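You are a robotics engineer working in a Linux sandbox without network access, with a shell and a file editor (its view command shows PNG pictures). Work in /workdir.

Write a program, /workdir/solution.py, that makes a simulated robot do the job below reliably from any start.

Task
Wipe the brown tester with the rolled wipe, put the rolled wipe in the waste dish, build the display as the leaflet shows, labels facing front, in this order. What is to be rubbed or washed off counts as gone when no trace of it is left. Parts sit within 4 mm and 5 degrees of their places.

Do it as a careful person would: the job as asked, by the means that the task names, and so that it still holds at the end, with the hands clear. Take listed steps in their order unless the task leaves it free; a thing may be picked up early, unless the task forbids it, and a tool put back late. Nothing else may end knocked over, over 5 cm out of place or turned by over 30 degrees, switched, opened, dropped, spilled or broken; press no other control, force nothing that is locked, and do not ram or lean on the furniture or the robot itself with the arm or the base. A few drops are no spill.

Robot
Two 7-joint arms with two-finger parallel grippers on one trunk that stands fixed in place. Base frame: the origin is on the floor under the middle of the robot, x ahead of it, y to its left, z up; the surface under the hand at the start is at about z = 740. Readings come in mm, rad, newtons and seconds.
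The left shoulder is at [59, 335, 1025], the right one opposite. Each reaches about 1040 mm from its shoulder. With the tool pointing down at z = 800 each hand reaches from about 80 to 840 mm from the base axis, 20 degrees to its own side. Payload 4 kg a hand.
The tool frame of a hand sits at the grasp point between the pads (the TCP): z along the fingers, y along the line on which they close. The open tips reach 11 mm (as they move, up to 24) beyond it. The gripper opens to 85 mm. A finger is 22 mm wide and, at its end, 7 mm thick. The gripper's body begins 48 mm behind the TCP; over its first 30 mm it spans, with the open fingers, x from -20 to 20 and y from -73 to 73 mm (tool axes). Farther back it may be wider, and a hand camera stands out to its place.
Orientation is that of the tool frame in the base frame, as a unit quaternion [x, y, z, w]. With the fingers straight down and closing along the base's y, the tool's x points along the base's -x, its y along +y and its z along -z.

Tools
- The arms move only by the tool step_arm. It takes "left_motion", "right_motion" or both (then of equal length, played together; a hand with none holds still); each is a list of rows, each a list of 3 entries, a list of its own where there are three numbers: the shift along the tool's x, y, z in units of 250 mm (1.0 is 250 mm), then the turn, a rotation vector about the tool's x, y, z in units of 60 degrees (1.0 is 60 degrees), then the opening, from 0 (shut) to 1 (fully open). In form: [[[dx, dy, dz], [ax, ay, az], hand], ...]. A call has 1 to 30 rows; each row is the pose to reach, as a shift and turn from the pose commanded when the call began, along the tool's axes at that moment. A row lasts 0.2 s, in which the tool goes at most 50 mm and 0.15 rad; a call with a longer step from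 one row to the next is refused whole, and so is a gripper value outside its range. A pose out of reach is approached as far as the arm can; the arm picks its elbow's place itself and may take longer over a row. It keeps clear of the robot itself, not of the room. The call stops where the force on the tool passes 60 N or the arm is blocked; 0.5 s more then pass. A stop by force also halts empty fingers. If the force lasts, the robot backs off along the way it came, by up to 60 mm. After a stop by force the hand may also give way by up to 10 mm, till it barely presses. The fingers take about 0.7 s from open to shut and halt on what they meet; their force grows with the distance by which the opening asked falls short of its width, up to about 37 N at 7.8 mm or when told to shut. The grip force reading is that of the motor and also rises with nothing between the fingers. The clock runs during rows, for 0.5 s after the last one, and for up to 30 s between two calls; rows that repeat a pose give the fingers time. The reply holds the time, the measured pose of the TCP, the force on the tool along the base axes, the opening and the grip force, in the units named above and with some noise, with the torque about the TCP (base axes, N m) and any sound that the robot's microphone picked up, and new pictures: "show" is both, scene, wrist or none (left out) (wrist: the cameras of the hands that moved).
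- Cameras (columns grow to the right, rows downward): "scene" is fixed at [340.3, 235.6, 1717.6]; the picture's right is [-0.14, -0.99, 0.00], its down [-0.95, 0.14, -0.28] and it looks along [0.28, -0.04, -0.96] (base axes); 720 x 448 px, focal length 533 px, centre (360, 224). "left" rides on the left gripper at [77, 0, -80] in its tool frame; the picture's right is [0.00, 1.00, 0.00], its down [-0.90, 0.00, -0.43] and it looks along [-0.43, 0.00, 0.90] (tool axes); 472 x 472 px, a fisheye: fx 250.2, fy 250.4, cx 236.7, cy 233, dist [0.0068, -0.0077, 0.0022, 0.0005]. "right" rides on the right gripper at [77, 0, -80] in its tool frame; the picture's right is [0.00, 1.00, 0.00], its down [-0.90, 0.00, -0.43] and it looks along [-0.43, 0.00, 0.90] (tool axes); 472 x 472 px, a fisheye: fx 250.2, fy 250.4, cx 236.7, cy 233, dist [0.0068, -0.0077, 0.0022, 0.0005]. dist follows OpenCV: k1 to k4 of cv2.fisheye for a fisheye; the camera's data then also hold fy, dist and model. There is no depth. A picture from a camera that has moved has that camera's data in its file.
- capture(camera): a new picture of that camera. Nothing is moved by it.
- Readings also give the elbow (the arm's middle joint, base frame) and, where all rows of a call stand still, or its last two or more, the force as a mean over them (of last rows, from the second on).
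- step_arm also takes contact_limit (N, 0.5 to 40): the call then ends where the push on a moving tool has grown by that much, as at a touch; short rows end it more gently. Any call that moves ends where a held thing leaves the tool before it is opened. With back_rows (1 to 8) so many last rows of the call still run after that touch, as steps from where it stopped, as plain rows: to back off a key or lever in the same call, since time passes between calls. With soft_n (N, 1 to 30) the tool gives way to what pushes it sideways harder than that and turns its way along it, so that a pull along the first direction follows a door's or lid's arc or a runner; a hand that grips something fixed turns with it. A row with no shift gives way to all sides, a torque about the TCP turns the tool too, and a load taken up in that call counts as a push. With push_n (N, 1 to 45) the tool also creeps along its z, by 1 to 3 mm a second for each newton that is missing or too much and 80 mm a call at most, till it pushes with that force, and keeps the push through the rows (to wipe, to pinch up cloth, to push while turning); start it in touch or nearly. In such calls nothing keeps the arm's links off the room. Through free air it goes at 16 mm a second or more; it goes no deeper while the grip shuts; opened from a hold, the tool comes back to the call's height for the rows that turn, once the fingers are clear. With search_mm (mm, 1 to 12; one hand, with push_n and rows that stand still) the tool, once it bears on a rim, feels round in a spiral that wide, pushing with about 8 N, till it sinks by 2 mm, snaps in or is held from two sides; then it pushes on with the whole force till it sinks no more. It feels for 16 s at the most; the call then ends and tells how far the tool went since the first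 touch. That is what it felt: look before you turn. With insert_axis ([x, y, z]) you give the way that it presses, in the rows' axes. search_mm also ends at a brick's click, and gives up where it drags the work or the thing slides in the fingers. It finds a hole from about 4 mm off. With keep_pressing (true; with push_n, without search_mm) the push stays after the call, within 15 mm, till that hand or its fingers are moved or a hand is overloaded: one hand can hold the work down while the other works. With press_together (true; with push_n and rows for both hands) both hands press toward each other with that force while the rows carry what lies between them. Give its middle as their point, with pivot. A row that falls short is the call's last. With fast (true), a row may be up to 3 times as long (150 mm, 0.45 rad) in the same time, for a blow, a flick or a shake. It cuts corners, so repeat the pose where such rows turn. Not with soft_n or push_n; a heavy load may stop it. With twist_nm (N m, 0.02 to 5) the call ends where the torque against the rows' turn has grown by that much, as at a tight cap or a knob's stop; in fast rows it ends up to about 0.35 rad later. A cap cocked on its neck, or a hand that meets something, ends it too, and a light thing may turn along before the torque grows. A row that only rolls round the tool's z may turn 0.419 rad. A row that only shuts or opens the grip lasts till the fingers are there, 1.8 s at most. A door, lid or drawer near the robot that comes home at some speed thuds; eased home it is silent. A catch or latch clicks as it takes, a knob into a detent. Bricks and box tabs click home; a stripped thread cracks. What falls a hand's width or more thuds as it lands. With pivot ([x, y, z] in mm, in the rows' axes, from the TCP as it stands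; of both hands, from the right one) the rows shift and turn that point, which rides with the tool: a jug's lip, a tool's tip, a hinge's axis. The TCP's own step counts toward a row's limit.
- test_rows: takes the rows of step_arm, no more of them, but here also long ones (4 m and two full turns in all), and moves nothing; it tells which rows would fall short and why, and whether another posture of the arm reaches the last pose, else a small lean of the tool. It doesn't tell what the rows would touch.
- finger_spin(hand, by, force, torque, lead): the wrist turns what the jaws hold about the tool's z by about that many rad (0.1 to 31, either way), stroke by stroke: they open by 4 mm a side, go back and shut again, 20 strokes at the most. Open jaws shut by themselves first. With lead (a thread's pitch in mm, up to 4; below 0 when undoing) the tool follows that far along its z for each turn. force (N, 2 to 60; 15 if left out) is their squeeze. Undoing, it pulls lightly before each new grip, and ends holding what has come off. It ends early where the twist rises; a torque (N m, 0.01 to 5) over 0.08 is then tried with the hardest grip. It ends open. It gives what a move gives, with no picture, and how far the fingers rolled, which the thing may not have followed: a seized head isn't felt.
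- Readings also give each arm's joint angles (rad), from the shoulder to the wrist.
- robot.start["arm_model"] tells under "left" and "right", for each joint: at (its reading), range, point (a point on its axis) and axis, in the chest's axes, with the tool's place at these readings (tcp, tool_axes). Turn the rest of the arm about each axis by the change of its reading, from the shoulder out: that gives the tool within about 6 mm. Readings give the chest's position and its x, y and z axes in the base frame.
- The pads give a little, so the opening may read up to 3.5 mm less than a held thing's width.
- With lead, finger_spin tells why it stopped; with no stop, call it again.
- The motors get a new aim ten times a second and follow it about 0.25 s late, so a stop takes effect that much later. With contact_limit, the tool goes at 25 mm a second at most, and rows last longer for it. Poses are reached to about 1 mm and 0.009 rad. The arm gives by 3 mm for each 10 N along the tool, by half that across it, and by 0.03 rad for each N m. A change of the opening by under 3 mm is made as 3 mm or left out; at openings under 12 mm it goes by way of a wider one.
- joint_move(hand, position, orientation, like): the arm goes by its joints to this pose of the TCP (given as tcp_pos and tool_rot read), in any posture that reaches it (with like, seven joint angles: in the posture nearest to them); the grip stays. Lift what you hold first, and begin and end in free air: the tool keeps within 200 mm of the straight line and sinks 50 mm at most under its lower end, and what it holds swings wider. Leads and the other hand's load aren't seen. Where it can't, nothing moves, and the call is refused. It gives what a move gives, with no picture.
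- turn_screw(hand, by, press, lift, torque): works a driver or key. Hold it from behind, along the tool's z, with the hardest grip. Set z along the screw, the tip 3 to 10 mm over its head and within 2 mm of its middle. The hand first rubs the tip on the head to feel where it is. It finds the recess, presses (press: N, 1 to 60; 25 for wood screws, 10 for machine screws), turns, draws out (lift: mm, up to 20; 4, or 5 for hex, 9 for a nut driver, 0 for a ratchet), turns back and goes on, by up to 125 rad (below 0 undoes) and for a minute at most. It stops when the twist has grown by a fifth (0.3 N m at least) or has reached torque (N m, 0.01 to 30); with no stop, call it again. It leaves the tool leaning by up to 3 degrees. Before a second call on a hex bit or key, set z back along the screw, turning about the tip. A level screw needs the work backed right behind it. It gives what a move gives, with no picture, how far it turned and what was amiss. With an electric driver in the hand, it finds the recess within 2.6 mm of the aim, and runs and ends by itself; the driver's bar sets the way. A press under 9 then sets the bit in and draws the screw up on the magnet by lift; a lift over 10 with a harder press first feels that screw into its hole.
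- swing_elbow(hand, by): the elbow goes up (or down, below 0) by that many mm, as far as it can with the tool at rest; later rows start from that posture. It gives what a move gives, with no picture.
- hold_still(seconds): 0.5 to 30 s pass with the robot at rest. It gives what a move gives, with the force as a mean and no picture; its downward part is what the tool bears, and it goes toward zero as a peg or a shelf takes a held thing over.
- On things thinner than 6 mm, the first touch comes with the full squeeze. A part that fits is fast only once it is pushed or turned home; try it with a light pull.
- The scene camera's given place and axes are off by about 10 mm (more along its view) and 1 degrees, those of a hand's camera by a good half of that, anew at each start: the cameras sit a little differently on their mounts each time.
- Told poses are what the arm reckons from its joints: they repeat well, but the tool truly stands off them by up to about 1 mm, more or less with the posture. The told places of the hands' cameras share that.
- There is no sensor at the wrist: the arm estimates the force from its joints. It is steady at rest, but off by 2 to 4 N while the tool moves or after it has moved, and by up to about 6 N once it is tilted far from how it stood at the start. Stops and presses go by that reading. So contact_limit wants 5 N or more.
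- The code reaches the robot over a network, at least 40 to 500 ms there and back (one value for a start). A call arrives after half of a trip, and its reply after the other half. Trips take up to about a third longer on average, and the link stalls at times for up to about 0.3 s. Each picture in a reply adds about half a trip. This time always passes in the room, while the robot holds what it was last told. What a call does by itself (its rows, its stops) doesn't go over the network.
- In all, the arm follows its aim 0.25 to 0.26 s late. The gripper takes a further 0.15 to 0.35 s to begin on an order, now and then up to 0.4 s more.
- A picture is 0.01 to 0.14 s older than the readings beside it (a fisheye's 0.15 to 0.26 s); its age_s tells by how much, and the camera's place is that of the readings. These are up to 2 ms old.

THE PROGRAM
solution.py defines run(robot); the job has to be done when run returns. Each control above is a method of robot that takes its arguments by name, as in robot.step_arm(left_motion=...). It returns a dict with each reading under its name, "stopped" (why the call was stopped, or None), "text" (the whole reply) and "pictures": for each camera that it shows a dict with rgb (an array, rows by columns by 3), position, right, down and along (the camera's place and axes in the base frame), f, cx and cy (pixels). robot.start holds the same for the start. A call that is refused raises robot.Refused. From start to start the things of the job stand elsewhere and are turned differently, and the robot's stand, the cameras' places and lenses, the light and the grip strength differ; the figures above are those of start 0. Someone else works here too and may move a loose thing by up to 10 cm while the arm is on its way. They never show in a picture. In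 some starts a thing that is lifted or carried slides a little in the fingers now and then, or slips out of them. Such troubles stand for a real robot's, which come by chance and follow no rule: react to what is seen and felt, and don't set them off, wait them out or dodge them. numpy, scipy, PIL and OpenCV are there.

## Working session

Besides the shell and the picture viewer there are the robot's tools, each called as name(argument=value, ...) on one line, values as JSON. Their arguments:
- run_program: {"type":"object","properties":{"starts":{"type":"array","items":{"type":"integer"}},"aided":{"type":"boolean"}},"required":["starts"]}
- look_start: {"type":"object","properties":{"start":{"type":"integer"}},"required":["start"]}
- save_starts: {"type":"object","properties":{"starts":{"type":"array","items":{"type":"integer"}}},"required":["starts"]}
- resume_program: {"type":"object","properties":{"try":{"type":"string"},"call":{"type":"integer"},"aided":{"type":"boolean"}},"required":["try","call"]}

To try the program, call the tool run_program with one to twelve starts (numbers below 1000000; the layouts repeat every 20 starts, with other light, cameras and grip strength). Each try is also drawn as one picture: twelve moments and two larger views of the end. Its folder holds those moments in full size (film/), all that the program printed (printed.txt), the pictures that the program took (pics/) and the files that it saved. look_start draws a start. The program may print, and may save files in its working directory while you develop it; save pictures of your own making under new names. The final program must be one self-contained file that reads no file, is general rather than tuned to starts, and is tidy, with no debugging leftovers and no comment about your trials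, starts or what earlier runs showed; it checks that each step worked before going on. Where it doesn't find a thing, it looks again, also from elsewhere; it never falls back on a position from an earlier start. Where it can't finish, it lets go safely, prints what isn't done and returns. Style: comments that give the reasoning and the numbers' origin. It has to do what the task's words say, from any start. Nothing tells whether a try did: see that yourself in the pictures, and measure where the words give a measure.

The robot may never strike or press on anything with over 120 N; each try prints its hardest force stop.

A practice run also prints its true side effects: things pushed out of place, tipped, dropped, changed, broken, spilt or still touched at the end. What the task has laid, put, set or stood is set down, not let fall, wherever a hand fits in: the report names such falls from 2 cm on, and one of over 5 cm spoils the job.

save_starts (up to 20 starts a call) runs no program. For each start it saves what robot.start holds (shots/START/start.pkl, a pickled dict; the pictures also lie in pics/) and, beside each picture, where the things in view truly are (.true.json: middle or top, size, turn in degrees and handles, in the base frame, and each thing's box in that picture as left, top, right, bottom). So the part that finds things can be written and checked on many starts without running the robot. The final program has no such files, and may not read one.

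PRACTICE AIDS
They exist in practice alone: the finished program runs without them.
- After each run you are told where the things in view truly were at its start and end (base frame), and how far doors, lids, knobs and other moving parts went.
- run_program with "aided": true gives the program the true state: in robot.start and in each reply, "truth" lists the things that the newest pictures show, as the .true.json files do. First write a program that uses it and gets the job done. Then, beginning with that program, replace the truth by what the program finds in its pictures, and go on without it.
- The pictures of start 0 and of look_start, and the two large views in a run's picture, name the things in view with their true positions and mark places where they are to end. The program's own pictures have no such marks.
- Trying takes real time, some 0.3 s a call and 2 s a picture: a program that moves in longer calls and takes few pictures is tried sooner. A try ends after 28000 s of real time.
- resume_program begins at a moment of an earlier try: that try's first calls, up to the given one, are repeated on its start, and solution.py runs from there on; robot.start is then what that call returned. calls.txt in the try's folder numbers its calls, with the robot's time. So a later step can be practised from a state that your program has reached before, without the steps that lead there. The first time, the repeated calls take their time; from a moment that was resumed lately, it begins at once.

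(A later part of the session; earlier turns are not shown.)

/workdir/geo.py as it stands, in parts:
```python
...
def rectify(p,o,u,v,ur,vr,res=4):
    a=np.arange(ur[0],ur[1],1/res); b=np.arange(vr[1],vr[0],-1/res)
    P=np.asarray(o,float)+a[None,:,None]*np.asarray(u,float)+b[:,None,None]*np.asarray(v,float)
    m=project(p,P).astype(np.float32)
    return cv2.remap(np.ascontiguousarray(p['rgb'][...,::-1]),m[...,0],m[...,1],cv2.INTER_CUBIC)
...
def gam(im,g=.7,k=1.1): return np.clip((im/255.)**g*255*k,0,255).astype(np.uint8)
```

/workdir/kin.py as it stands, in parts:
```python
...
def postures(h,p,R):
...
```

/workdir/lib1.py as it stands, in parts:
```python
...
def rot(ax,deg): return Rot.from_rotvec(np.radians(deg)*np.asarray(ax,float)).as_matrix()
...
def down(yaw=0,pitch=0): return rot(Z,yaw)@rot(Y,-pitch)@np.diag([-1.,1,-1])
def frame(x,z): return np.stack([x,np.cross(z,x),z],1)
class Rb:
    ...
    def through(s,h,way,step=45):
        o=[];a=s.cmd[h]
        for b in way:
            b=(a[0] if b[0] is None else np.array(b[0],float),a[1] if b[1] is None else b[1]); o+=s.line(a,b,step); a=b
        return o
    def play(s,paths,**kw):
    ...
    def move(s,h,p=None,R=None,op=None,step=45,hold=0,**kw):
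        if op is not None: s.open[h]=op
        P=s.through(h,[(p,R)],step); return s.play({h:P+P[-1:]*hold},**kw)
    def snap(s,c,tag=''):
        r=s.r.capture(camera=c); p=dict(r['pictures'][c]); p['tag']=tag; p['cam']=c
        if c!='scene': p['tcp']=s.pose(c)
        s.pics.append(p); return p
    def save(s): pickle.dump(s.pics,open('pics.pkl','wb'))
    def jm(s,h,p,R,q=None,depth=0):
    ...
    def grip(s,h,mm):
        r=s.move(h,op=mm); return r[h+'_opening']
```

View /workdir/v/c.png

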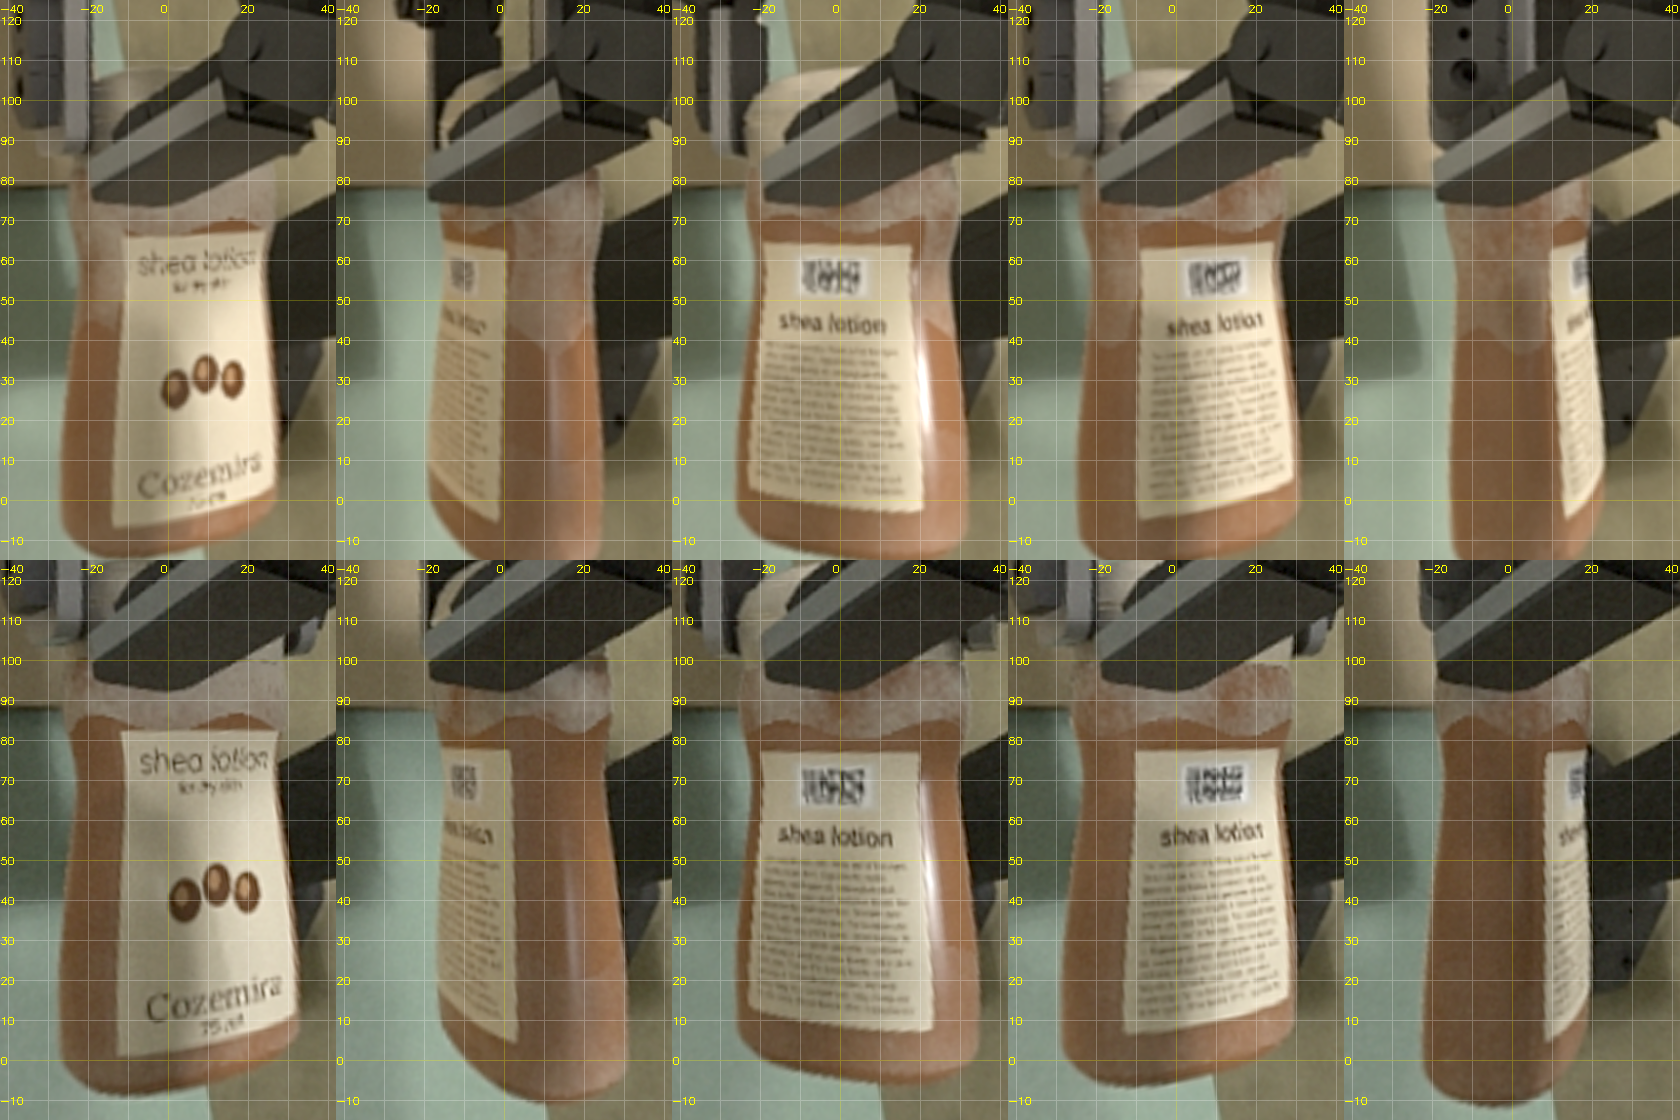

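save_starts(starts=[80,100,120,140])

```text
shots/80: start.pkl, pics/000_scene.true.json, pics/000_right.true.json, pics/000_left.true.json
shots/100: start.pkl, pics/000_scene.true.json, pics/000_right.true.json, pics/000_left.true.json
shots/120: start.pkl, pics/000_scene.true.json, pics/000_right.true.json, pics/000_left.true.json
shots/140: start.pkl, pics/000_scene.true.json, pics/000_right.true.json, pics/000_left.true.json
```

```bash
cd /workdir && python - <<'E'
import pickle
for i in [0,20,40,60,80,100,120,140]:
    s=pickle.load(open(f'shots/{i}/start.pkl','rb')); print(i,s['left_tcp_pos'],s['right_tcp_pos'])
E
```

```text
0 [478.9, 256.5, 1011.5] [443.9, -121.9, 1091.9]
20 [342.4, 704.7, 1018.4] [446.5, -109.8, 1072.5]
40 [547.3, 307.1, 988.7] [443.7, -117.4, 1082.1]
60 [335.4, 712.8, 1040.5] [459.5, -586.6, 1045.3]
80 [504.9, 274.7, 992.7] [459.8, -586.3, 1042.4]
100 [550.5, 362.4, 994.1] [373.1, -51.3, 1064.2]
120 [334.7, 712.7, 1016.8] [518.2, -163.0, 1010.8]
140 [476.1, 262.1, 1047.2] [450.3, -92.6, 1042.7]
```

```bash
cd /workdir && cat > exp.py <<'E'
AL=30
PZ=[-5,0,5,15,25,45,63,75,85,120]; PA=[27,28,29.3,29.5,28.7,25.7,23.5,25,27.3,27.3]
def support(th,z):
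    a=np.interp(z,PZ,PA); b=a*.58; t=np.radians(th)
    return (abs(b*np.cos(t))**1.6+abs(a*np.sin(t))**1.6)**(1/1.6)
def wiper(n,e,al=AL):
    c,s=np.cos(np.radians(al)),np.sin(np.radians(al)); R=frame(c*e-s*n,c*n+s*e)
    return R,R@np.array([-11,0,24.])          # leading fingertip corner
def run(robot):
    b=Rb(robot)
    try: go(b,robot)
    finally: b.save()
def go(b,robot):
    V={4789:0,3424:1,5473:2,3354:3,5049:4,5505:5,3347:6,4761:7}[round(robot.start['left_tcp_pos'][0]*10)]
    rows,passes,d,spin,top=[(4,6,1.5,6,100),(2,6,1.5,4,98),(2,10,1.5,6,98),(4,4,0,4,100),(2,6,-1,4,98),(3,8,3.5,6,100),(3,8,1,0,100),(3,8,1,6,114)][V]
    S=np.array([510,150,740.]); T=rot(Z,-15); a=T@rot(X,45)@Z; n=T@rot(X,45)@-Y; e=T@X; H=116
    b.jm('left',[450,400,1000],down(90,-30))
    b.jm('right',[528,-33,940],down(-90)); b.move('right',[528,-33,748+H],step=20,op=75,hold=2); print(b.grip('right',0))
    b.move('right',[528,-33,1020],step=30)
    foot=S+Z*32
    def holder(th): return foot+a*H,rot(a,th)@frame(-n,-a)
    b.jm('right',[450,-420,1040],down(-90))
    R,c=wiper(-Z,-Y); P=np.array([497,-146,755.])-c
    b.jm('left',P-R[:,2]*120,R); b.move('left',op=38); b.move('left',P,step=30,hold=1); t0=b.last['time']; print('wipe',b.grip('left',0))
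    Rw,cw=wiper(n,e)
    def tip(th,z,off): return foot+a*z-n*(support(th,z)+off)-cw,Rw
    b.play({'left':b.through('left',[(P-R[:,2]*130,R),([480,60,920],R),tip(0,60,90)])})
    p,R=holder(0); b.jm('right',p+Z*40,R,np.array([.5,.7,0,1.92,-1.7,.54,2.36])); b.move('right',p,step=20)
    L=[];Hh=[]
    def add(th,z,off): L.append(tip(th,z,off)); Hh.append(holder(th))
    add(0,50,55); add(0,50,20); add(0,50,8)
    for th in [0,-90,-180,-270]:
        hi=top if th%180==0 else 86
        zs={4:[0,22,45,66,hi],3:[0,32,64,hi],2:[2,50,hi]}[rows]
        if th: 
            for t in np.linspace(th+90,th,5)[1:]: add(t,4,d+1.5)
        else: add(0,4,d+2)
        for k in range(passes):
            for z in (zs[1:] if k%2==0 else zs[-2::-1]): add(th,z,d-(.8 if z==50 else 0))
            if k==0 and th%180 and spin:
                for j in range(spin//2):
                    for t in [11,22,0,-22,-11,0] if th==-270 and 0 else [17,34,11,-11,-34,-17,0][:7]: add(th+t,86,d)
    add(-270,10,20); add(-270,10,50)
    print('rows',len(L)); t1=b.last['time']
    r=b.play({'left':L,'right':Hh}); print('rub time',b.last['time']-t1,r['left_opening'],r['right_opening'],r['right_joint angles'])
    R,c=wiper(-Z,rot(Z,24)@-Y); P=np.array([591,452,760.])-c
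    b.play({'left':b.through('left',[(P+Z*120,R)])+[(P+Z*z,R) for z in (80,45,20,0)]}); b.grip('left',35); b.move('left',P+Z*130); print('cloth time',b.last['time']-t0); b.snap('left')
    # inspection
    a2=rot(X,70)@Z; n2=rot(X,70)@-Y; C=np.array([510,100,870.])
    b.move('right',C+a2*57,rot(a2,-270)@frame(-n2,-a2)); Rl=down(180,-15); b.open['left']=85; b.jm('left',C+[-35,0,70],Rl); b.move('left')
    for k in range(7):
        b.move('right',R=rot(a2,-270+45*k)@frame(-n2,-a2)); b.snap('left')
    b.move('left',C+[25,250,120]); b.move('right',R=rot(a2,-90)@frame(-n2,-a2)); b.move('right',C+a2*57+Z*110); b.jm('right',[528,-33,1000],down(-90)); b.move('right',[528,-33,748+H],step=15); b.grip('right',85); b.move('right',[528,-33,910]); b.snap('right')
    b.move('right',[528,-80,910]); b.snap('right')
E
cat kin.py lib1.py exp.py > solution.py; cat > fake.py <<'E'
# dry run: checks row limits only
import numpy as np,pickle,sys
from scipy.spatial.transform import Rotation as Rot
import kin
class Fake:
    class Refused(Exception): pass
    def __init__(s,i):
        s.start=pickle.load(open(f'shots/{i}/start.pkl','rb')); s.st=dict(s.start); s.st['stopped']=None; s.st['text']=''
    def step_arm(s,**k):
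        for h in('left','right'):
            m=k.get(h+'_motion')
            if not m: continue
            assert len(m)<=30
            p0=np.array(s.st[h+'_tcp_pos']); R0=Rot.from_quat(s.st[h+'_tool_rot']); pp,RR=p0,R0
            for r in m:
                p=p0+R0.apply(np.array(r[0])*250); R=R0*Rot.from_rotvec(np.array(r[1])*np.pi/3); w=(RR.inv()*R).as_rotvec()
                roll=np.hypot(w[0],w[1])<1e-3 and np.linalg.norm(p-pp)<.01
                if np.linalg.norm(p-pp)>50 or np.linalg.norm(w)>(.419 if roll else .15): print('ROW too long',h,np.linalg.norm(p-pp),w)
                if kin.postures(h,p,R.as_matrix()) is None: print('reach',h,p)
                pp,RR=p,R
            s.st[h+'_tcp_pos']=pp; s.st[h+'_tool_rot']=RR.as_quat()
        s.st['time']+=len(m or k.get('left_motion'))*.2+.7
        return dict(s.st)
    def joint_move(s,hand,position,orientation,like):
        s.st[hand+'_tcp_pos']=position; s.st[hand+'_tool_rot']=orientation; s.st[hand+'_joint angles']=like; s.st['time']+=4; return dict(s.st)
    def capture(s,camera): return dict(s.st)
if __name__=='__main__':
    import solution
    for i in sys.argv[1:]: solution.run(Fake(int(i)))
E
python fake.py 0 20 40 60 80 100 120 140 2>&1 | grep -v '^85\|^wipe' | cut -c1-100; rm -f pics.pkl
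```

```text
rows 156
rub time 35.40000000000001 85.2 85.2 [0.5, 0.7, 0.0, 1.92, -1.7, 0.54, 2.36]
cloth time 51.20000000000002
rows 94
rub time 21.60000000000001 85.2 85.2 [0.5, 0.7, 0.0, 1.92, -1.7, 0.54, 2.36]
cloth time 37.400000000000006
rows 140
rub time 31.500000000000007 85.0 85.0 [0.5, 0.7, 0.0, 1.92, -1.7, 0.54, 2.36]
cloth time 47.30000000000001
rows 110
rub time 24.80000000000001 85.1 85.1 [0.5, 0.7, 0.0, 1.92, -1.7, 0.54, 2.36]
cloth time 40.60000000000001
rows 94
rub time 21.60000000000001 85.1 85.1 [0.5, 0.7, 0.0, 1.92, -1.7, 0.54, 2.36]
cloth time 37.400000000000006
rows 156
rub time 35.40000000000001 85.1 85.1 [0.5, 0.7, 0.0, 1.92, -1.7, 0.54, 2.36]
cloth time 51.20000000000002
rows 114
rub time 25.60000000000001 85.3 85.3 [0.5, 0.7, 0.0, 1.92, -1.7, 0.54, 2.36]
cloth time 41.400000000000006
rows 156
ROW too long left 50.04541229973025 [0. 0. 0.]
ROW too long left 50.04541229973025 [0. 0. 0.]
ROW too long left 50.04541229973025 [0. 0. 0.]
ROW too long left 50.04541229973025 [0. 0. 0.]
ROW too long left 50.04541229973025 [0. 0. 0.]
ROW too long left 50.04541229973025 [0. 0. 0.]
ROW too long left 50.04541229973025 [0. 0. 0.]
ROW too long left 50.04541229973025 [0. 0. 0.]
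ROW too long left 50.04541229973025 [0. 0. 0.]
ROW too long left 50.04541229973025 [0. 0. 0.]
ROW too long left 50.04541229973025 [0. 0. 0.]
ROW too long left 50.045412299730266 [0. 0. 0.]
ROW too long left 50.045412299730266 [0. 0. 0.]
ROW too long left 50.045412299730266 [0. 0. 0.]
ROW too long left 50.045412299730266 [0. 0. 0.]
ROW too long left 50.045412299730266 [0. 0. 0.]
rub time 35.40000000000001 85.2 85.2 [0.5, 0.7, 0.0, 1.92, -1.7, 0.54, 2.36]
cloth time 51.20000000000002
```

```bash
cd /workdir && sed -i 's/(3,8,1,6,114)/(3,8,1,6,113)/' exp.py && cat kin.py lib1.py exp.py > solution.py && python fake.py 140 | grep -c ROW; rm -f pics.pkl
```

```text
0
```

run_program(starts=[0,20,40,60,80,100,120,140])

```text
start 0: the program ran to its end; ended at 145 s after 54 calls; force stops 0; side effects: none; picture: runs/013_start0/film.png
truly, at the start (base frame, mm): rolled wipe middle [497.0, -156.0, 757.0], its own corners [[496.0, -103.0, 764.0], [491.0, -123.0, 762.0], [506.0, -126.0, 749.0], [508.0, -101.0, 752.0]], 11% lying open; brown tester middle [528.0, -33.0, 801.0], turned 179.0 degrees; display dish top [591.0, 452.0, 752.0], turned -66.0 degrees; side cheek middle [696.0, 582.0, 810.0], turned -66.0 degrees; side cheek middle [689.0, 480.0, 810.0], turned -66.0 degrees; header card middle [757.0, 559.0, 805.0], turned -66.0 degrees; front rail middle [628.0, 502.0, 764.0], turned -66.0 degrees; pink tester middle [681.0, -176.0, 816.0], turned 52.0 degrees; teal tester middle [688.0, -17.0, 816.0], turned -78.0 degrees; orange tester middle [668.0, -102.0, 816.0], turned -85.0 degrees; grey tester middle [572.0, -178.0, 801.0], turned 122.0 degrees; brown tester's flip lid middle [528.0, -32.0, 858.0], turned to -0.0 degrees (shut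 0.0, open 150.0); grey tester's flip lid middle [573.0, -177.0, 858.0], turned to -0.0 degrees (shut 0.0, open 150.0); orange tester's flip lid middle [667.0, -102.0, 887.0], turned to -0.0 degrees (shut 0.0, open 150.0); display base middle [625.0, 170.0, 763.0], turned -90.0 degrees; pink tester's flip lid middle [682.0, -177.0, 887.0], turned to -0.0 degrees (shut 0.0, open 150.0)
truly, at the end (base frame, mm): rolled wipe middle [595.0, 443.0, 763.0], its own corners [[583.0, 492.0, 767.0], [580.0, 473.0, 769.0], [597.0, 468.0, 753.0], [593.0, 497.0, 755.0]], 11% lying open; brown tester middle [511.0, 43.0, 761.0], turned -127.0 degrees; display dish top [591.0, 452.0, 752.0], turned -66.0 degrees; side cheek middle [696.0, 582.0, 810.0], turned -66.0 degrees; side cheek middle [689.0, 480.0, 810.0], turned -66.0 degrees; header card middle [757.0, 559.0, 805.0], turned -66.0 degrees; front rail middle [628.0, 502.0, 764.0], turned -66.0 degrees; pink tester middle [681.0, -176.0, 816.0], turned 52.0 degrees; teal tester middle [688.0, -17.0, 816.0], turned -78.0 degrees; orange tester middle [668.0, -102.0, 816.0], turned -85.0 degrees; grey tester middle [572.0, -178.0, 801.0], turned 122.0 degrees; grey tester's flip lid middle [573.0, -177.0, 858.0], turned to -0.0 degrees (shut 0.0, open 150.0); orange tester's flip lid middle [667.0, -102.0, 887.0], turned to -0.0 degrees (shut 0.0, open 150.0); brown tester's flip lid middle [557.0, 9.0, 766.0], turned to -0.0 degrees (shut 0.0, open 150.0); teal tester's flip lid middle [687.0, -17.0, 887.0], turned to -0.0 degrees (shut 0.0, open 150.0); parts board middle [593.0, -103.0, 744.0], turned -90.0 degrees
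truly, parts that move: brown tester's flip lid turns from 0 (shut) to 150 (open) degrees: -0 at the start, -0 to -0 on the way, -0 at the end; grey tester's flip lid turns from 0 (shut) to 150 (open) degrees: -0 at the start, -0 to -0 on the way, -0 at the end; orange tester's flip lid turns from 0 (shut) to 150 (open) degrees: -0 at the start, -0 to -0 on the way, -0 at the end; pink tester's flip lid turns from 0 (shut) to 150 (open) degrees: -0 at the start, -0 to -0 on the way, -0 at the end; teal tester's flip lid turns from 0 (shut) to 150 (open) degrees: -0 at the start, -0 to -0 on the way, -0 at the end
54.8
wipe 4.0
rows 156
rub time 38.9 3.5 54.8 [-0.056, 0.88, -0.813, 1.939, -2.683, 0.028, -1.096]
cloth time 60.199999999999996
! right ['right hand out of reach, approached as far as the arm can: row 1 (row 1: joint 7 at its end (1 is at the shoulder); short by 0.0 mm and 0.122 rad)']
split [ 542.  235. 1058.]
split [ 616.  158. 1023.]

start 20: the program ran to its end; ended at 134 s after 52 calls; force stops 0; side effects: none; picture: runs/013_start20/film.png
truly, at the start (base frame, mm): rolled wipe middle [497.0, -156.0, 757.0], its own corners [[495.0, -104.0, 764.0], [491.0, -124.0, 762.0], [506.0, -127.0, 749.0], [508.0, -101.0, 752.0]], 11% lying open; brown tester middle [528.0, -33.0, 801.0], turned 179.0 degrees; display dish top [591.0, 452.0, 752.0], turned -66.0 degrees; side cheek middle [696.0, 581.0, 810.0], turned -66.0 degrees; side cheek middle [689.0, 480.0, 810.0], turned -66.0 degrees; header card middle [757.0, 559.0, 805.0], turned -66.0 degrees; front rail middle [628.0, 502.0, 764.0], turned -66.0 degrees; pink tester middle [681.0, -176.0, 816.0], turned 52.0 degrees; teal tester middle [688.0, -17.0, 816.0], turned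 -78.0 degrees; orange tester middle [668.0, -103.0, 816.0], turned -85.0 degrees; grey tester middle [572.0, -178.0, 801.0], turned 122.0 degrees; brown tester's flip lid middle [528.0, -33.0, 858.0], turned to -0.0 degrees (shut 0.0, open 150.0); grey tester's flip lid middle [572.0, -178.0, 858.0], turned to -0.0 degrees (shut 0.0, open 150.0); orange tester's flip lid middle [667.0, -103.0, 887.0], turned to -0.0 degrees (shut 0.0, open 150.0); pink tester's flip lid middle [682.0, -177.0, 887.0], turned to -0.0 degrees (shut 0.0, open 150.0); teal tester's flip lid middle [687.0, -18.0, 887.0], turned to -0.0 degrees (shut 0.0, open 150.0)
truly, at the end (base frame, mm): rolled wipe middle [594.0, 442.0, 763.0], its own corners [[574.0, 490.0, 770.0], [577.0, 471.0, 767.0], [575.0, 469.0, 752.0], [583.0, 496.0, 754.0]], 11% lying open; brown tester middle [508.0, 42.0, 761.0], turned -124.0 degrees; display dish top [591.0, 452.0, 752.0], turned -66.0 degrees; side cheek middle [696.0, 581.0, 810.0], turned -66.0 degrees; side cheek middle [689.0, 480.0, 810.0], turned -66.0 degrees; header card middle [757.0, 559.0, 805.0], turned -66.0 degrees; front rail middle [628.0, 502.0, 764.0], turned -66.0 degrees; pink tester middle [681.0, -176.0, 816.0], turned 52.0 degrees; teal tester middle [688.0, -17.0, 816.0], turned -78.0 degrees; orange tester middle [668.0, -103.0, 816.0], turned -85.0 degrees; grey tester middle [572.0, -178.0, 801.0], turned 122.0 degrees; grey tester's flip lid middle [572.0, -178.0, 858.0], turned to -0.0 degrees (shut 0.0, open 150.0); orange tester's flip lid middle [667.0, -103.0, 887.0], turned to -0.0 degrees (shut 0.0, open 150.0); brown tester's flip lid middle [555.0, 11.0, 766.0], turned to -0.0 degrees (shut 0.0, open 150.0);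 teal tester's flip lid middle [687.0, -18.0, 887.0], turned to -0.0 degrees (shut 0.0, open 150.0); parts board middle [593.0, -103.0, 744.0], turned -90.0 degrees
truly, parts that move: brown tester's flip lid turns from 0 (shut) to 150 (open) degrees: -0 at the start, -0 to -0 on the way, -0 at the end; grey tester's flip lid turns from 0 (shut) to 150 (open) degrees: -0 at the start, -0 to -0 on the way, -0 at the end; orange tester's flip lid turns from 0 (shut) to 150 (open) degrees: -0 at the start, -0 to -0 on the way, -0 at the end; pink tester's flip lid turns from 0 (shut) to 150 (open) degrees: -0 at the start, -0 to -0 on the way, -0 at the end; teal tester's flip lid turns from 0 (shut) to 150 (open) degrees: -0 at the start, -0 to -0 on the way, -0 at the end
54.8
wipe 4.0
rows 94
rub time 23.700000000000003 3.6 54.8 [-0.061, 0.883, -0.819, 1.937, -2.735, 0.024, -1.035]
cloth time 44.4
! right ['right hand out of reach, approached as far as the arm can: row 1 (row 1: joint 7 at its end (1 is at the shoulder); short by 0.0 mm and 0.122 rad)']
split [ 544.  235. 1059.]
split [ 617.  158. 1023.]

start 40: the program ran to its end; ended at 129 s after 53 calls; force stops 0; side effects: none; picture: runs/013_start40/film.png
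truly, at the start (base frame, mm): rolled wipe middle [497.0, -156.0, 757.0], its own corners [[495.0, -104.0, 764.0], [491.0, -124.0, 762.0], [506.0, -127.0, 749.0], [508.0, -101.0, 752.0]], 11% lying open; brown tester middle [528.0, -33.0, 801.0], turned 179.0 degrees; display dish top [591.0, 452.0, 752.0], turned -66.0 degrees; side cheek middle [696.0, 581.0, 810.0], turned -66.0 degrees; side cheek middle [689.0, 480.0, 810.0], turned -66.0 degrees; header card middle [757.0, 559.0, 805.0], turned -66.0 degrees; front rail middle [628.0, 502.0, 764.0], turned -66.0 degrees; pink tester middle [681.0, -176.0, 816.0], turned 52.0 degrees; teal tester middle [688.0, -17.0, 816.0], turned -78.0 degrees; orange tester middle [668.0, -103.0, 816.0], turned -85.0 degrees; grey tester middle [572.0, -178.0, 801.0], turned 122.0 degrees; brown tester's flip lid middle [528.0, -33.0, 858.0], turned to -0.0 degrees (shut 0.0, open 150.0); grey tester's flip lid middle [572.0, -178.0, 858.0], turned to -0.0 degrees (shut 0.0, open 150.0); waste dish middle [591.0, 452.0, 762.0], turned -66.0 degrees; display base middle [625.0, 170.0, 763.0], turned -90.0 degrees; orange tester's flip lid middle [667.0, -103.0, 887.0], turned to -0.0 degrees (shut 0.0, open 150.0)
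truly, at the end (base frame, mm): rolled wipe middle [596.0, 442.0, 763.0], its own corners [[574.0, 490.0, 770.0], [579.0, 471.0, 767.0], [583.0, 454.0, 759.0], [591.0, 495.0, 756.0]], 12% lying open; brown tester middle [524.0, 31.0, 762.0], turned -144.0 degrees; display dish top [590.0, 452.0, 752.0], turned -66.0 degrees; side cheek middle [696.0, 581.0, 810.0], turned -66.0 degrees; side cheek middle [689.0, 480.0, 810.0], turned -66.0 degrees; header card middle [757.0, 559.0, 805.0], turned -66.0 degrees; front rail middle [628.0, 502.0, 764.0], turned -66.0 degrees; pink tester middle [681.0, -176.0, 816.0], turned 52.0 degrees; teal tester middle [688.0, -17.0, 816.0], turned -78.0 degrees; orange tester middle [668.0, -103.0, 816.0], turned -85.0 degrees; grey tester middle [572.0, -178.0, 801.0], turned 122.0 degrees; grey tester's flip lid middle [572.0, -178.0, 858.0], turned to -0.0 degrees (shut 0.0, open 150.0); orange tester's flip lid middle [667.0, -103.0, 887.0], turned to -0.0 degrees (shut 0.0, open 150.0); brown tester's flip lid middle [558.0, -14.0, 768.0], turned to -0.0 degrees (shut 0.0, open 150.0); teal tester's flip lid middle [687.0, -18.0, 887.0], turned to -0.0 degrees (shut 0.0, open 150.0); parts board middle [593.0, -103.0, 744.0], turned -90.0 degrees
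truly, parts that move: brown tester's flip lid turns from 0 (shut) to 150 (open) degrees: -0 at the start, -0 to -0 on the way, -0 at the end; grey tester's flip lid turns from 0 (shut) to 150 (open) degrees: -0 at the start, -0 to -0 on the way, -0 at the end; orange tester's flip lid turns from 0 (shut) to 150 (open) degrees: -0 at the start, -0 to -0 on the way, -0 at the end; pink tester's flip lid turns from 0 (shut) to 150 (open) degrees: -0 at the start, -0 to -0 on the way, -0 at the end; teal tester's flip lid turns from 0 (shut) to 150 (open) degrees: -0 at the start, -0 to -0 on the way, -0 at the end
54.9
wipe 3.8
rows 140
rub time 33.599999999999994 3.5 54.9 [-0.065, 0.888, -0.822, 1.939, -2.674, 0.028, -1.089]
cloth time 54.7
! right ['right hand out of reach, approached as far as the arm can: row 1 (row 1: joint 7 at its end (1 is at the shoulder); short by 0.0 mm and 0.122 rad)']
split [ 544.  235. 1058.]
split [ 617.  157. 1021.]

start 60: the program ran to its end; ended at 132 s after 52 calls; force stops 0; side effects: none; picture: runs/013_start60/film.png
truly, at the start (base frame, mm): rolled wipe middle [497.0, -156.0, 757.0], its own corners [[496.0, -103.0, 764.0], [491.0, -123.0, 762.0], [506.0, -126.0, 749.0], [508.0, -101.0, 752.0]], 11% lying open; brown tester middle [528.0, -33.0, 801.0], turned 179.0 degrees; display dish top [591.0, 452.0, 752.0], turned -66.0 degrees; side cheek middle [696.0, 582.0, 810.0], turned -66.0 degrees; side cheek middle [689.0, 480.0, 810.0], turned -66.0 degrees; header card middle [757.0, 559.0, 805.0], turned -66.0 degrees; front rail middle [628.0, 502.0, 764.0], turned -66.0 degrees; pink tester middle [681.0, -176.0, 816.0], turned 52.0 degrees; teal tester middle [688.0, -17.0, 816.0], turned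 -78.0 degrees; orange tester middle [668.0, -102.0, 816.0], turned -85.0 degrees; grey tester middle [572.0, -178.0, 801.0], turned 122.0 degrees
truly, at the end (base frame, mm): rolled wipe middle [585.0, 438.0, 759.0], its own corners [[566.0, 488.0, 760.0], [572.0, 469.0, 757.0], [596.0, 470.0, 753.0], [595.0, 494.0, 762.0]], 16% lying open; brown tester middle [519.0, 14.0, 764.0], turned -165.0 degrees; display dish top [590.0, 452.0, 752.0], turned -66.0 degrees; side cheek middle [696.0, 582.0, 810.0], turned -66.0 degrees; side cheek middle [689.0, 480.0, 810.0], turned -66.0 degrees; header card middle [756.0, 559.0, 805.0], turned -66.0 degrees; front rail middle [628.0, 502.0, 764.0], turned -66.0 degrees; pink tester middle [681.0, -176.0, 816.0], turned 52.0 degrees; teal tester middle [688.0, -17.0, 816.0], turned -78.0 degrees; orange tester middle [668.0, -102.0, 816.0], turned -85.0 degrees; grey tester middle [572.0, -178.0, 801.0], turned 122.0 degrees; grey tester's flip lid middle [573.0, -177.0, 858.0], turned to -0.0 degrees (shut 0.0, open 150.0); orange tester's flip lid middle [667.0, -102.0, 887.0], turned to -0.0 degrees (shut 0.0, open 150.0); brown tester's flip lid middle [533.0, -41.0, 764.0], turned to -0.0 degrees (shut 0.0, open 150.0); teal tester's flip lid middle [687.0, -17.0, 887.0], turned to -0.0 degrees (shut 0.0, open 150.0); parts board middle [593.0, -103.0, 744.0], turned -90.0 degrees
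truly, parts that move: brown tester's flip lid turns from 0 (shut) to 150 (open) degrees: -0 at the start, -0 to -0 on the way, -0 at the end; orange tester's flip lid turns from 0 (shut) to 150 (open) degrees: -0 at the start, -0 to -0 on the way, -0 at the end; teal tester's flip lid turns from 0 (shut) to 150 (open) degrees: -0 at the start, -0 to -0 on the way, -0 at the end; grey tester's flip lid turns from 0 (shut) to 150 (open) degrees: -0 at the start, -0 to -0 on the way, -0 at the end; pink tester's flip lid turns from 0 (shut) to 150 (open) degrees: -0 at the start, -0 to -0 on the way, -0 at the end
54.7
wipe 4.0
rows 110
rub time 26.599999999999994 3.6 54.7 [-0.063, 0.885, -0.82, 1.939, -2.73, 0.026, -1.04]
cloth time 46.699999999999996
! right ['right hand out of reach, approached as far as the arm can: row 1 (row 1: joint 7 at its end (1 is at the shoulder); short by 0.0 mm and 0.122 rad)']
split [ 545.  235. 1059.]
split [ 618.  157. 1022.]

start 80: the program ran to its end; ended at 142 s after 52 calls; force stops 0; side effects: none; picture: runs/013_start80/film.png
truly, at the start (base frame, mm): rolled wipe middle [497.0, -156.0, 757.0], its own corners [[495.0, -104.0, 764.0], [491.0, -124.0, 762.0], [506.0, -127.0, 749.0], [508.0, -101.0, 752.0]], 11% lying open; brown tester middle [528.0, -33.0, 801.0], turned 179.0 degrees; display dish top [591.0, 452.0, 752.0], turned -66.0 degrees; side cheek middle [696.0, 581.0, 810.0], turned -66.0 degrees; side cheek middle [689.0, 480.0, 810.0], turned -66.0 degrees; header card middle [757.0, 559.0, 805.0], turned -66.0 degrees; front rail middle [628.0, 502.0, 764.0], turned -66.0 degrees; pink tester middle [681.0, -176.0, 816.0], turned 52.0 degrees; teal tester middle [688.0, -17.0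, 816.0], turned -78.0 degrees; orange tester middle [668.0, -103.0, 816.0], turned -85.0 degrees; grey tester middle [572.0, -178.0, 801.0], turned 122.0 degrees; display base middle [625.0, 170.0, 763.0], turned -90.0 degrees; waste dish middle [591.0, 452.0, 762.0], turned -66.0 degrees; brown tester's flip lid middle [528.0, -33.0, 858.0], turned to -0.0 degrees (shut 0.0, open 150.0); teal tester's flip lid middle [687.0, -18.0, 887.0], turned to -0.0 degrees (shut 0.0, open 150.0); parts board middle [661.0, 516.0, 751.0], turned -66.0 degrees
truly, at the end (base frame, mm): rolled wipe middle [594.0, 442.0, 764.0], its own corners [[573.0, 491.0, 768.0], [577.0, 471.0, 766.0], [598.0, 467.0, 752.0], [589.0, 498.0, 756.0]], 12% lying open; brown tester middle [521.0, 41.0, 761.0], turned -132.0 degrees; display dish top [591.0, 452.0, 752.0], turned -66.0 degrees; side cheek middle [696.0, 581.0, 810.0], turned -66.0 degrees; side cheek middle [689.0, 480.0, 810.0], turned -66.0 degrees; header card middle [757.0, 559.0, 805.0], turned -66.0 degrees; front rail middle [628.0, 502.0, 764.0], turned -66.0 degrees; pink tester middle [681.0, -176.0, 816.0], turned 52.0 degrees; teal tester middle [688.0, -17.0, 816.0], turned -78.0 degrees; orange tester middle [668.0, -103.0, 816.0], turned -85.0 degrees; grey tester middle [572.0, -178.0, 801.0], turned 122.0 degrees; grey tester's flip lid middle [572.0, -178.0, 858.0], turned to -0.0 degrees (shut 0.0, open 150.0); orange tester's flip lid middle [667.0, -103.0, 887.0], turned to -0.0 degrees (shut 0.0, open 150.0); brown tester's flip lid middle [564.0, 3.0, 766.0], turned to -0.0 degrees (shut 0.0, open 150.0); teal tester's flip lid middle [687.0, -18.0, 887.0], turned to -0.0 degrees (shut 0.0, open 150.0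); parts board middle [593.0, -103.0, 744.0], turned -90.0 degrees
truly, parts that move: brown tester's flip lid turns from 0 (shut) to 150 (open) degrees: -0 at the start, -0 to -0 on the way, -0 at the end; teal tester's flip lid turns from 0 (shut) to 150 (open) degrees: -0 at the start, -0 to -0 on the way, -0 at the end; orange tester's flip lid turns from 0 (shut) to 150 (open) degrees: -0 at the start, -0 to -0 on the way, -0 at the end; grey tester's flip lid turns from 0 (shut) to 150 (open) degrees: -0 at the start, -0 to -0 on the way, -0 at the end; pink tester's flip lid turns from 0 (shut) to 150 (open) degrees: -0 at the start, -0 to -0 on the way, -0 at the end
54.7
wipe 3.8
rows 94
rub time 24.89999999999999 3.5 54.7 [-0.063, 0.885, -0.822, 1.936, -2.728, 0.021, -1.037]
cloth time 47.3
! right ['right hand out of reach, approached as far as the arm can: row 1 (row 1: joint 7 at its end (1 is at the shoulder); short by 0.0 mm and 0.122 rad)']
split [ 546.  235. 1059.]
split [ 619.  157. 1022.]

start 100: the program ran to its end; ended at 142 s after 54 calls; force stops 0; side effects: none; picture: runs/013_start100/film.png
truly, at the start (base frame, mm): rolled wipe middle [497.0, -156.0, 757.0], its own corners [[495.0, -104.0, 764.0], [491.0, -124.0, 762.0], [506.0, -127.0, 749.0], [508.0, -101.0, 752.0]], 11% lying open; brown tester middle [528.0, -33.0, 801.0], turned 179.0 degrees; display dish top [591.0, 452.0, 752.0], turned -66.0 degrees; side cheek middle [696.0, 581.0, 810.0], turned -66.0 degrees; side cheek middle [689.0, 480.0, 810.0], turned -66.0 degrees; header card middle [757.0, 559.0, 805.0], turned -66.0 degrees; front rail middle [628.0, 502.0, 764.0], turned -66.0 degrees; pink tester middle [681.0, -176.0, 816.0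], turned 52.0 degrees; teal tester middle [688.0, -17.0, 816.0], turned -78.0 degrees; orange tester middle [668.0, -103.0, 816.0], turned -85.0 degrees; grey tester middle [572.0, -178.0, 801.0], turned 122.0 degrees; waste dish middle [591.0, 452.0, 762.0], turned -66.0 degrees; brown tester's flip lid middle [528.0, -33.0, 858.0], turned to -0.0 degrees (shut 0.0, open 150.0); grey tester's flip lid middle [572.0, -178.0, 858.0], turned to -0.0 degrees (shut 0.0, open 150.0); parts board middle [661.0, 516.0, 751.0], turned -66.0 degrees; display base middle [625.0, 170.0, 763.0], turned -90.0 degrees
truly, at the end (base frame, mm): rolled wipe middle [585.0, 439.0, 759.0], its own corners [[563.0, 486.0, 765.0], [567.0, 468.0, 755.0], [595.0, 474.0, 754.0], [591.0, 497.0, 761.0]], 18% lying open; brown tester middle [519.0, 34.0, 762.0], turned -164.0 degrees; display dish top [591.0, 452.0, 752.0], turned -66.0 degrees; side cheek middle [696.0, 581.0, 810.0], turned -66.0 degrees; side cheek middle [689.0, 480.0, 810.0], turned -66.0 degrees; header card middle [757.0, 559.0, 805.0], turned -66.0 degrees; front rail middle [628.0, 502.0, 764.0], turned -66.0 degrees; pink tester middle [681.0, -176.0, 816.0], turned 52.0 degrees; teal tester middle [688.0, -17.0, 816.0], turned -78.0 degrees; orange tester middle [668.0, -103.0, 816.0], turned -85.0 degrees; grey tester middle [572.0, -178.0, 801.0], turned 122.0 degrees; grey tester's flip lid middle [572.0, -178.0, 858.0], turned to -0.0 degrees (shut 0.0, open 150.0); orange tester's flip lid middle [667.0, -103.0, 887.0], turned to -0.0 degrees (shut 0.0, open 150.0); brown tester's flip lid middle [535.0, -20.0, 768.0], turned to -0.0 degrees (shut 0.0, open 150.0); teal tester's flip lid middle [687.0, -18.0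, 887.0], turned to -0.0 degrees (shut 0.0, open 150.0); parts board middle [593.0, -103.0, 744.0], turned -90.0 degrees
truly, parts that move: brown tester's flip lid turns from 0 (shut) to 150 (open) degrees: -0 at the start, -0 to -0 on the way, -0 at the end; grey tester's flip lid turns from 0 (shut) to 150 (open) degrees: -0 at the start, -0 to -0 on the way, -0 at the end; orange tester's flip lid turns from 0 (shut) to 150 (open) degrees: -0 at the start, -0 to -0 on the way, -0 at the end; teal tester's flip lid turns from 0 (shut) to 150 (open) degrees: -0 at the start, -0 to -0 on the way, -0 at the end; pink tester's flip lid turns from 0 (shut) to 150 (open) degrees: -0 at the start, -0 to -0 on the way, -0 at the end
54.9
wipe 3.9
rows 156
rub time 37.800000000000004 3.6 54.9 [-0.058, 0.881, -0.817, 1.936, -2.695, 0.019, -1.086]
cloth time 57.3
! right ['right hand out of reach, approached as far as the arm can: row 1 (row 1: joint 7 at its end (1 is at the shoulder); short by 0.0 mm and 0.122 rad)']
split [ 541.  235. 1057.]
split [ 614.  159. 1023.]

start 120: the program ran to its end; ended at 127 s after 52 calls; force stops 0; side effects: none; picture: runs/013_start120/film.png
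truly, at the start (base frame, mm): rolled wipe middle [497.0, -156.0, 757.0], its own corners [[496.0, -103.0, 764.0], [491.0, -123.0, 762.0], [506.0, -126.0, 749.0], [508.0, -101.0, 752.0]], 11% lying open; brown tester middle [528.0, -33.0, 801.0], turned 179.0 degrees; display dish top [591.0, 452.0, 752.0], turned -66.0 degrees; side cheek middle [696.0, 582.0, 810.0], turned -66.0 degrees; side cheek middle [689.0, 480.0, 810.0], turned -66.0 degrees; header card middle [757.0, 559.0, 805.0], turned -66.0 degrees; front rail middle [628.0, 502.0, 764.0], turned -66.0 degrees; pink tester middle [681.0, -176.0, 816.0], turned 52.0 degrees; teal tester middle [688.0, -17.0, 816.0], turned -78.0 degrees; orange tester middle [668.0, -102.0, 816.0], turned -85.0 degrees; grey tester middle [572.0, -178.0, 801.0], turned 122.0 degrees; grey tester's flip lid middle [573.0, -177.0, 858.0], turned to -0.0 degrees (shut 0.0, open 150.0); brown tester's flip lid middle [528.0, -32.0, 858.0], turned to -0.0 degrees (shut 0.0, open 150.0); orange tester's flip lid middle [667.0, -102.0, 887.0], turned to -0.0 degrees (shut 0.0, open 150.0); pink tester's flip lid middle [682.0, -177.0, 887.0], turned to -0.0 degrees (shut 0.0, open 150.0); teal tester's flip lid middle [687.0, -17.0, 887.0], turned to -0.0 degrees (shut 0.0, open 150.0)
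truly, at the end (base frame, mm): rolled wipe middle [595.0, 443.0, 763.0], its own corners [[575.0, 491.0, 769.0], [580.0, 472.0, 767.0], [561.0, 461.0, 756.0], [577.0, 490.0, 752.0]], 12% lying open; brown tester middle [515.0, 17.0, 764.0], turned -153.0 degrees; display dish top [590.0, 452.0, 752.0], turned -66.0 degrees; side cheek middle [696.0, 582.0, 810.0], turned -66.0 degrees; side cheek middle [689.0, 480.0, 810.0], turned -66.0 degrees; header card middle [757.0, 559.0, 805.0], turned -66.0 degrees; front rail middle [628.0, 502.0, 764.0], turned -66.0 degrees; pink tester middle [681.0, -176.0, 816.0], turned 52.0 degrees; teal tester middle [688.0, -17.0, 816.0], turned -78.0 degrees; orange tester middle [668.0, -102.0, 816.0], turned -85.0 degrees; grey tester middle [572.0, -178.0, 801.0], turned 122.0 degrees; grey tester's flip lid middle [573.0, -177.0, 858.0], turned to -0.0 degrees (shut 0.0, open 150.0); orange tester's flip lid middle [667.0, -102.0, 887.0], turned to -0.0 degrees (shut 0.0, open 150.0); brown tester's flip lid middle [542.0, -34.0, 764.0], turned to -0.0 degrees (shut 0.0, open 150.0); teal tester's flip lid middle [687.0, -17.0, 887.0], turned to -0.0 degrees (shut 0.0, open 150.0); parts board middle [593.0, -103.0, 744.0], turned -90.0 degrees
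truly, parts that move: grey tester's flip lid turns from 0 (shut) to 150 (open) degrees: -0 at the start, -0 to -0 on the way, -0 at the end; brown tester's flip lid turns from 0 (shut) to 150 (open) degrees: -0 at the start, -0 to -0 on the way, -0 at the end; orange tester's flip lid turns from 0 (shut) to 150 (open) degrees: -0 at the start, -0 to -0 on the way, -0 at the end; pink tester's flip lid turns from 0 (shut) to 150 (open) degrees: -0 at the start, -0 to -0 on the way, -0 at the end; teal tester's flip lid turns from 0 (shut) to 150 (open) degrees: -0 at the start, -0 to -0 on the way, -0 at the end
54.7
wipe 4.1
rows 114
rub time 26.500000000000007 3.6 54.7 [-0.066, 0.888, -0.829, 1.934, -3.079, 0.016, -0.684]
cloth time 46.1
! right ['right hand out of reach, approached as far as the arm can: row 1 (row 1: joint 7 at its end (1 is at the shoulder); short by 0.0 mm and 0.122 rad)']
split [ 554.  216. 1063.]
split [ 627.  140. 1021.]

start 140: the program ran to its end; ended at 129 s after 54 calls; force stops 0; side effects: none; picture: runs/013_start140/film.png
truly, at the start (base frame, mm): rolled wipe middle [497.0, -156.0, 757.0], its own corners [[495.0, -104.0, 764.0], [491.0, -124.0, 762.0], [506.0, -127.0, 749.0], [508.0, -101.0, 752.0]], 11% lying open; brown tester middle [528.0, -33.0, 801.0], turned 179.0 degrees; display dish top [591.0, 452.0, 752.0], turned -66.0 degrees; side cheek middle [696.0, 581.0, 810.0], turned -66.0 degrees; side cheek middle [689.0, 480.0, 810.0], turned -66.0 degrees; header card middle [757.0, 559.0, 805.0], turned -66.0 degrees; front rail middle [628.0, 502.0, 764.0], turned -66.0 degrees; pink tester middle [681.0, -176.0, 816.0], turned 52.0 degrees; teal tester middle [688.0, -17.0, 816.0],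 turned -78.0 degrees; orange tester middle [668.0, -103.0, 816.0], turned -85.0 degrees; grey tester middle [572.0, -178.0, 801.0], turned 122.0 degrees; brown tester's flip lid middle [528.0, -33.0, 858.0], turned to -0.0 degrees (shut 0.0, open 150.0); grey tester's flip lid middle [572.0, -178.0, 858.0], turned to -0.0 degrees (shut 0.0, open 150.0); orange tester's flip lid middle [667.0, -103.0, 887.0], turned to -0.0 degrees (shut 0.0, open 150.0); pink tester's flip lid middle [682.0, -177.0, 887.0], turned to -0.0 degrees (shut 0.0, open 150.0); teal tester's flip lid middle [687.0, -18.0, 887.0], turned to -0.0 degrees (shut 0.0, open 150.0)
truly, at the end (base frame, mm): rolled wipe middle [586.0, 439.0, 759.0], its own corners [[569.0, 487.0, 767.0], [569.0, 468.0, 757.0], [596.0, 473.0, 755.0], [594.0, 497.0, 760.0]], 17% lying open; brown tester middle [524.0, 38.0, 761.0], turned -158.0 degrees; display dish top [591.0, 452.0, 752.0], turned -66.0 degrees; side cheek middle [696.0, 581.0, 810.0], turned -66.0 degrees; side cheek middle [689.0, 480.0, 810.0], turned -66.0 degrees; header card middle [757.0, 559.0, 805.0], turned -66.0 degrees; front rail middle [628.0, 502.0, 764.0], turned -66.0 degrees; pink tester middle [681.0, -176.0, 816.0], turned 52.0 degrees; teal tester middle [688.0, -17.0, 816.0], turned -78.0 degrees; orange tester middle [668.0, -103.0, 816.0], turned -85.0 degrees; grey tester middle [572.0, -178.0, 801.0], turned 122.0 degrees; grey tester's flip lid middle [572.0, -178.0, 858.0], turned to -0.0 degrees (shut 0.0, open 150.0); orange tester's flip lid middle [667.0, -103.0, 887.0], turned to -0.0 degrees (shut 0.0, open 150.0); brown tester's flip lid middle [545.0, -15.0, 767.0], turned to -0.0 degrees (shut 0.0, open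 150.0); teal tester's flip lid middle [687.0, -18.0, 887.0], turned to -0.0 degrees (shut 0.0, open 150.0); parts board middle [593.0, -103.0, 744.0], turned -90.0 degrees
truly, parts that move: brown tester's flip lid turns from 0 (shut) to 150 (open) degrees: -0 at the start, -0 to -0 on the way, -0 at the end; grey tester's flip lid turns from 0 (shut) to 150 (open) degrees: -0 at the start, -0 to -0 on the way, -0 at the end; orange tester's flip lid turns from 0 (shut) to 150 (open) degrees: -0 at the start, -0 to -0 on the way, -0 at the end; pink tester's flip lid turns from 0 (shut) to 150 (open) degrees: -0 at the start, -0 to -0 on the way, -0 at the end; teal tester's flip lid turns from 0 (shut) to 150 (open) degrees: -0 at the start, -0 to -0 on the way, -0 at the end
54.8
wipe 4.3
rows 156
rub time 37.3 4.0 54.8 [-0.059, 0.883, -0.817, 1.937, -2.679, 0.023, -1.094]
cloth time 56.9
! right ['right hand out of reach, approached as far as the arm can: row 1 (row 1: joint 7 at its end (1 is at the shoulder); short by 0.0 mm and 0.122 rad)']
split [ 546.  236. 1058.]
split [ 619.  158. 1021.]
```

```bash
cd /workdir; cat > /tmp/c.py <<'E'
import sys; sys.path.insert(0,'/workdir')
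from geo import *; from mos import mos
exec(open('/tmp/l.py').read())
a2=rot(X,70)@Z; C=np.array([510,100,870.]); foot=C-a2*58
ims=[]
for s in sys.argv[2:]:
    P=pickle.load(open(f'runs/{sys.argv[1]}_start{s}/pics.pkl','rb'))
    for k in range(1,8):
        p=P[k]; u=np.cross(a2,p['position']-foot); u/=np.linalg.norm(u)
        ims.append(gam(rectify(p,foot,u,a2,(-55,55),(-20,130),2.1)))
mos(ims,7,'v/c.png')
E
python /tmp/c.py 013 0 20 40 60; cp v/c.png v/c1.png;  python /tmp/c.py 013 80 100 120 140
```

```text
(no output)
```

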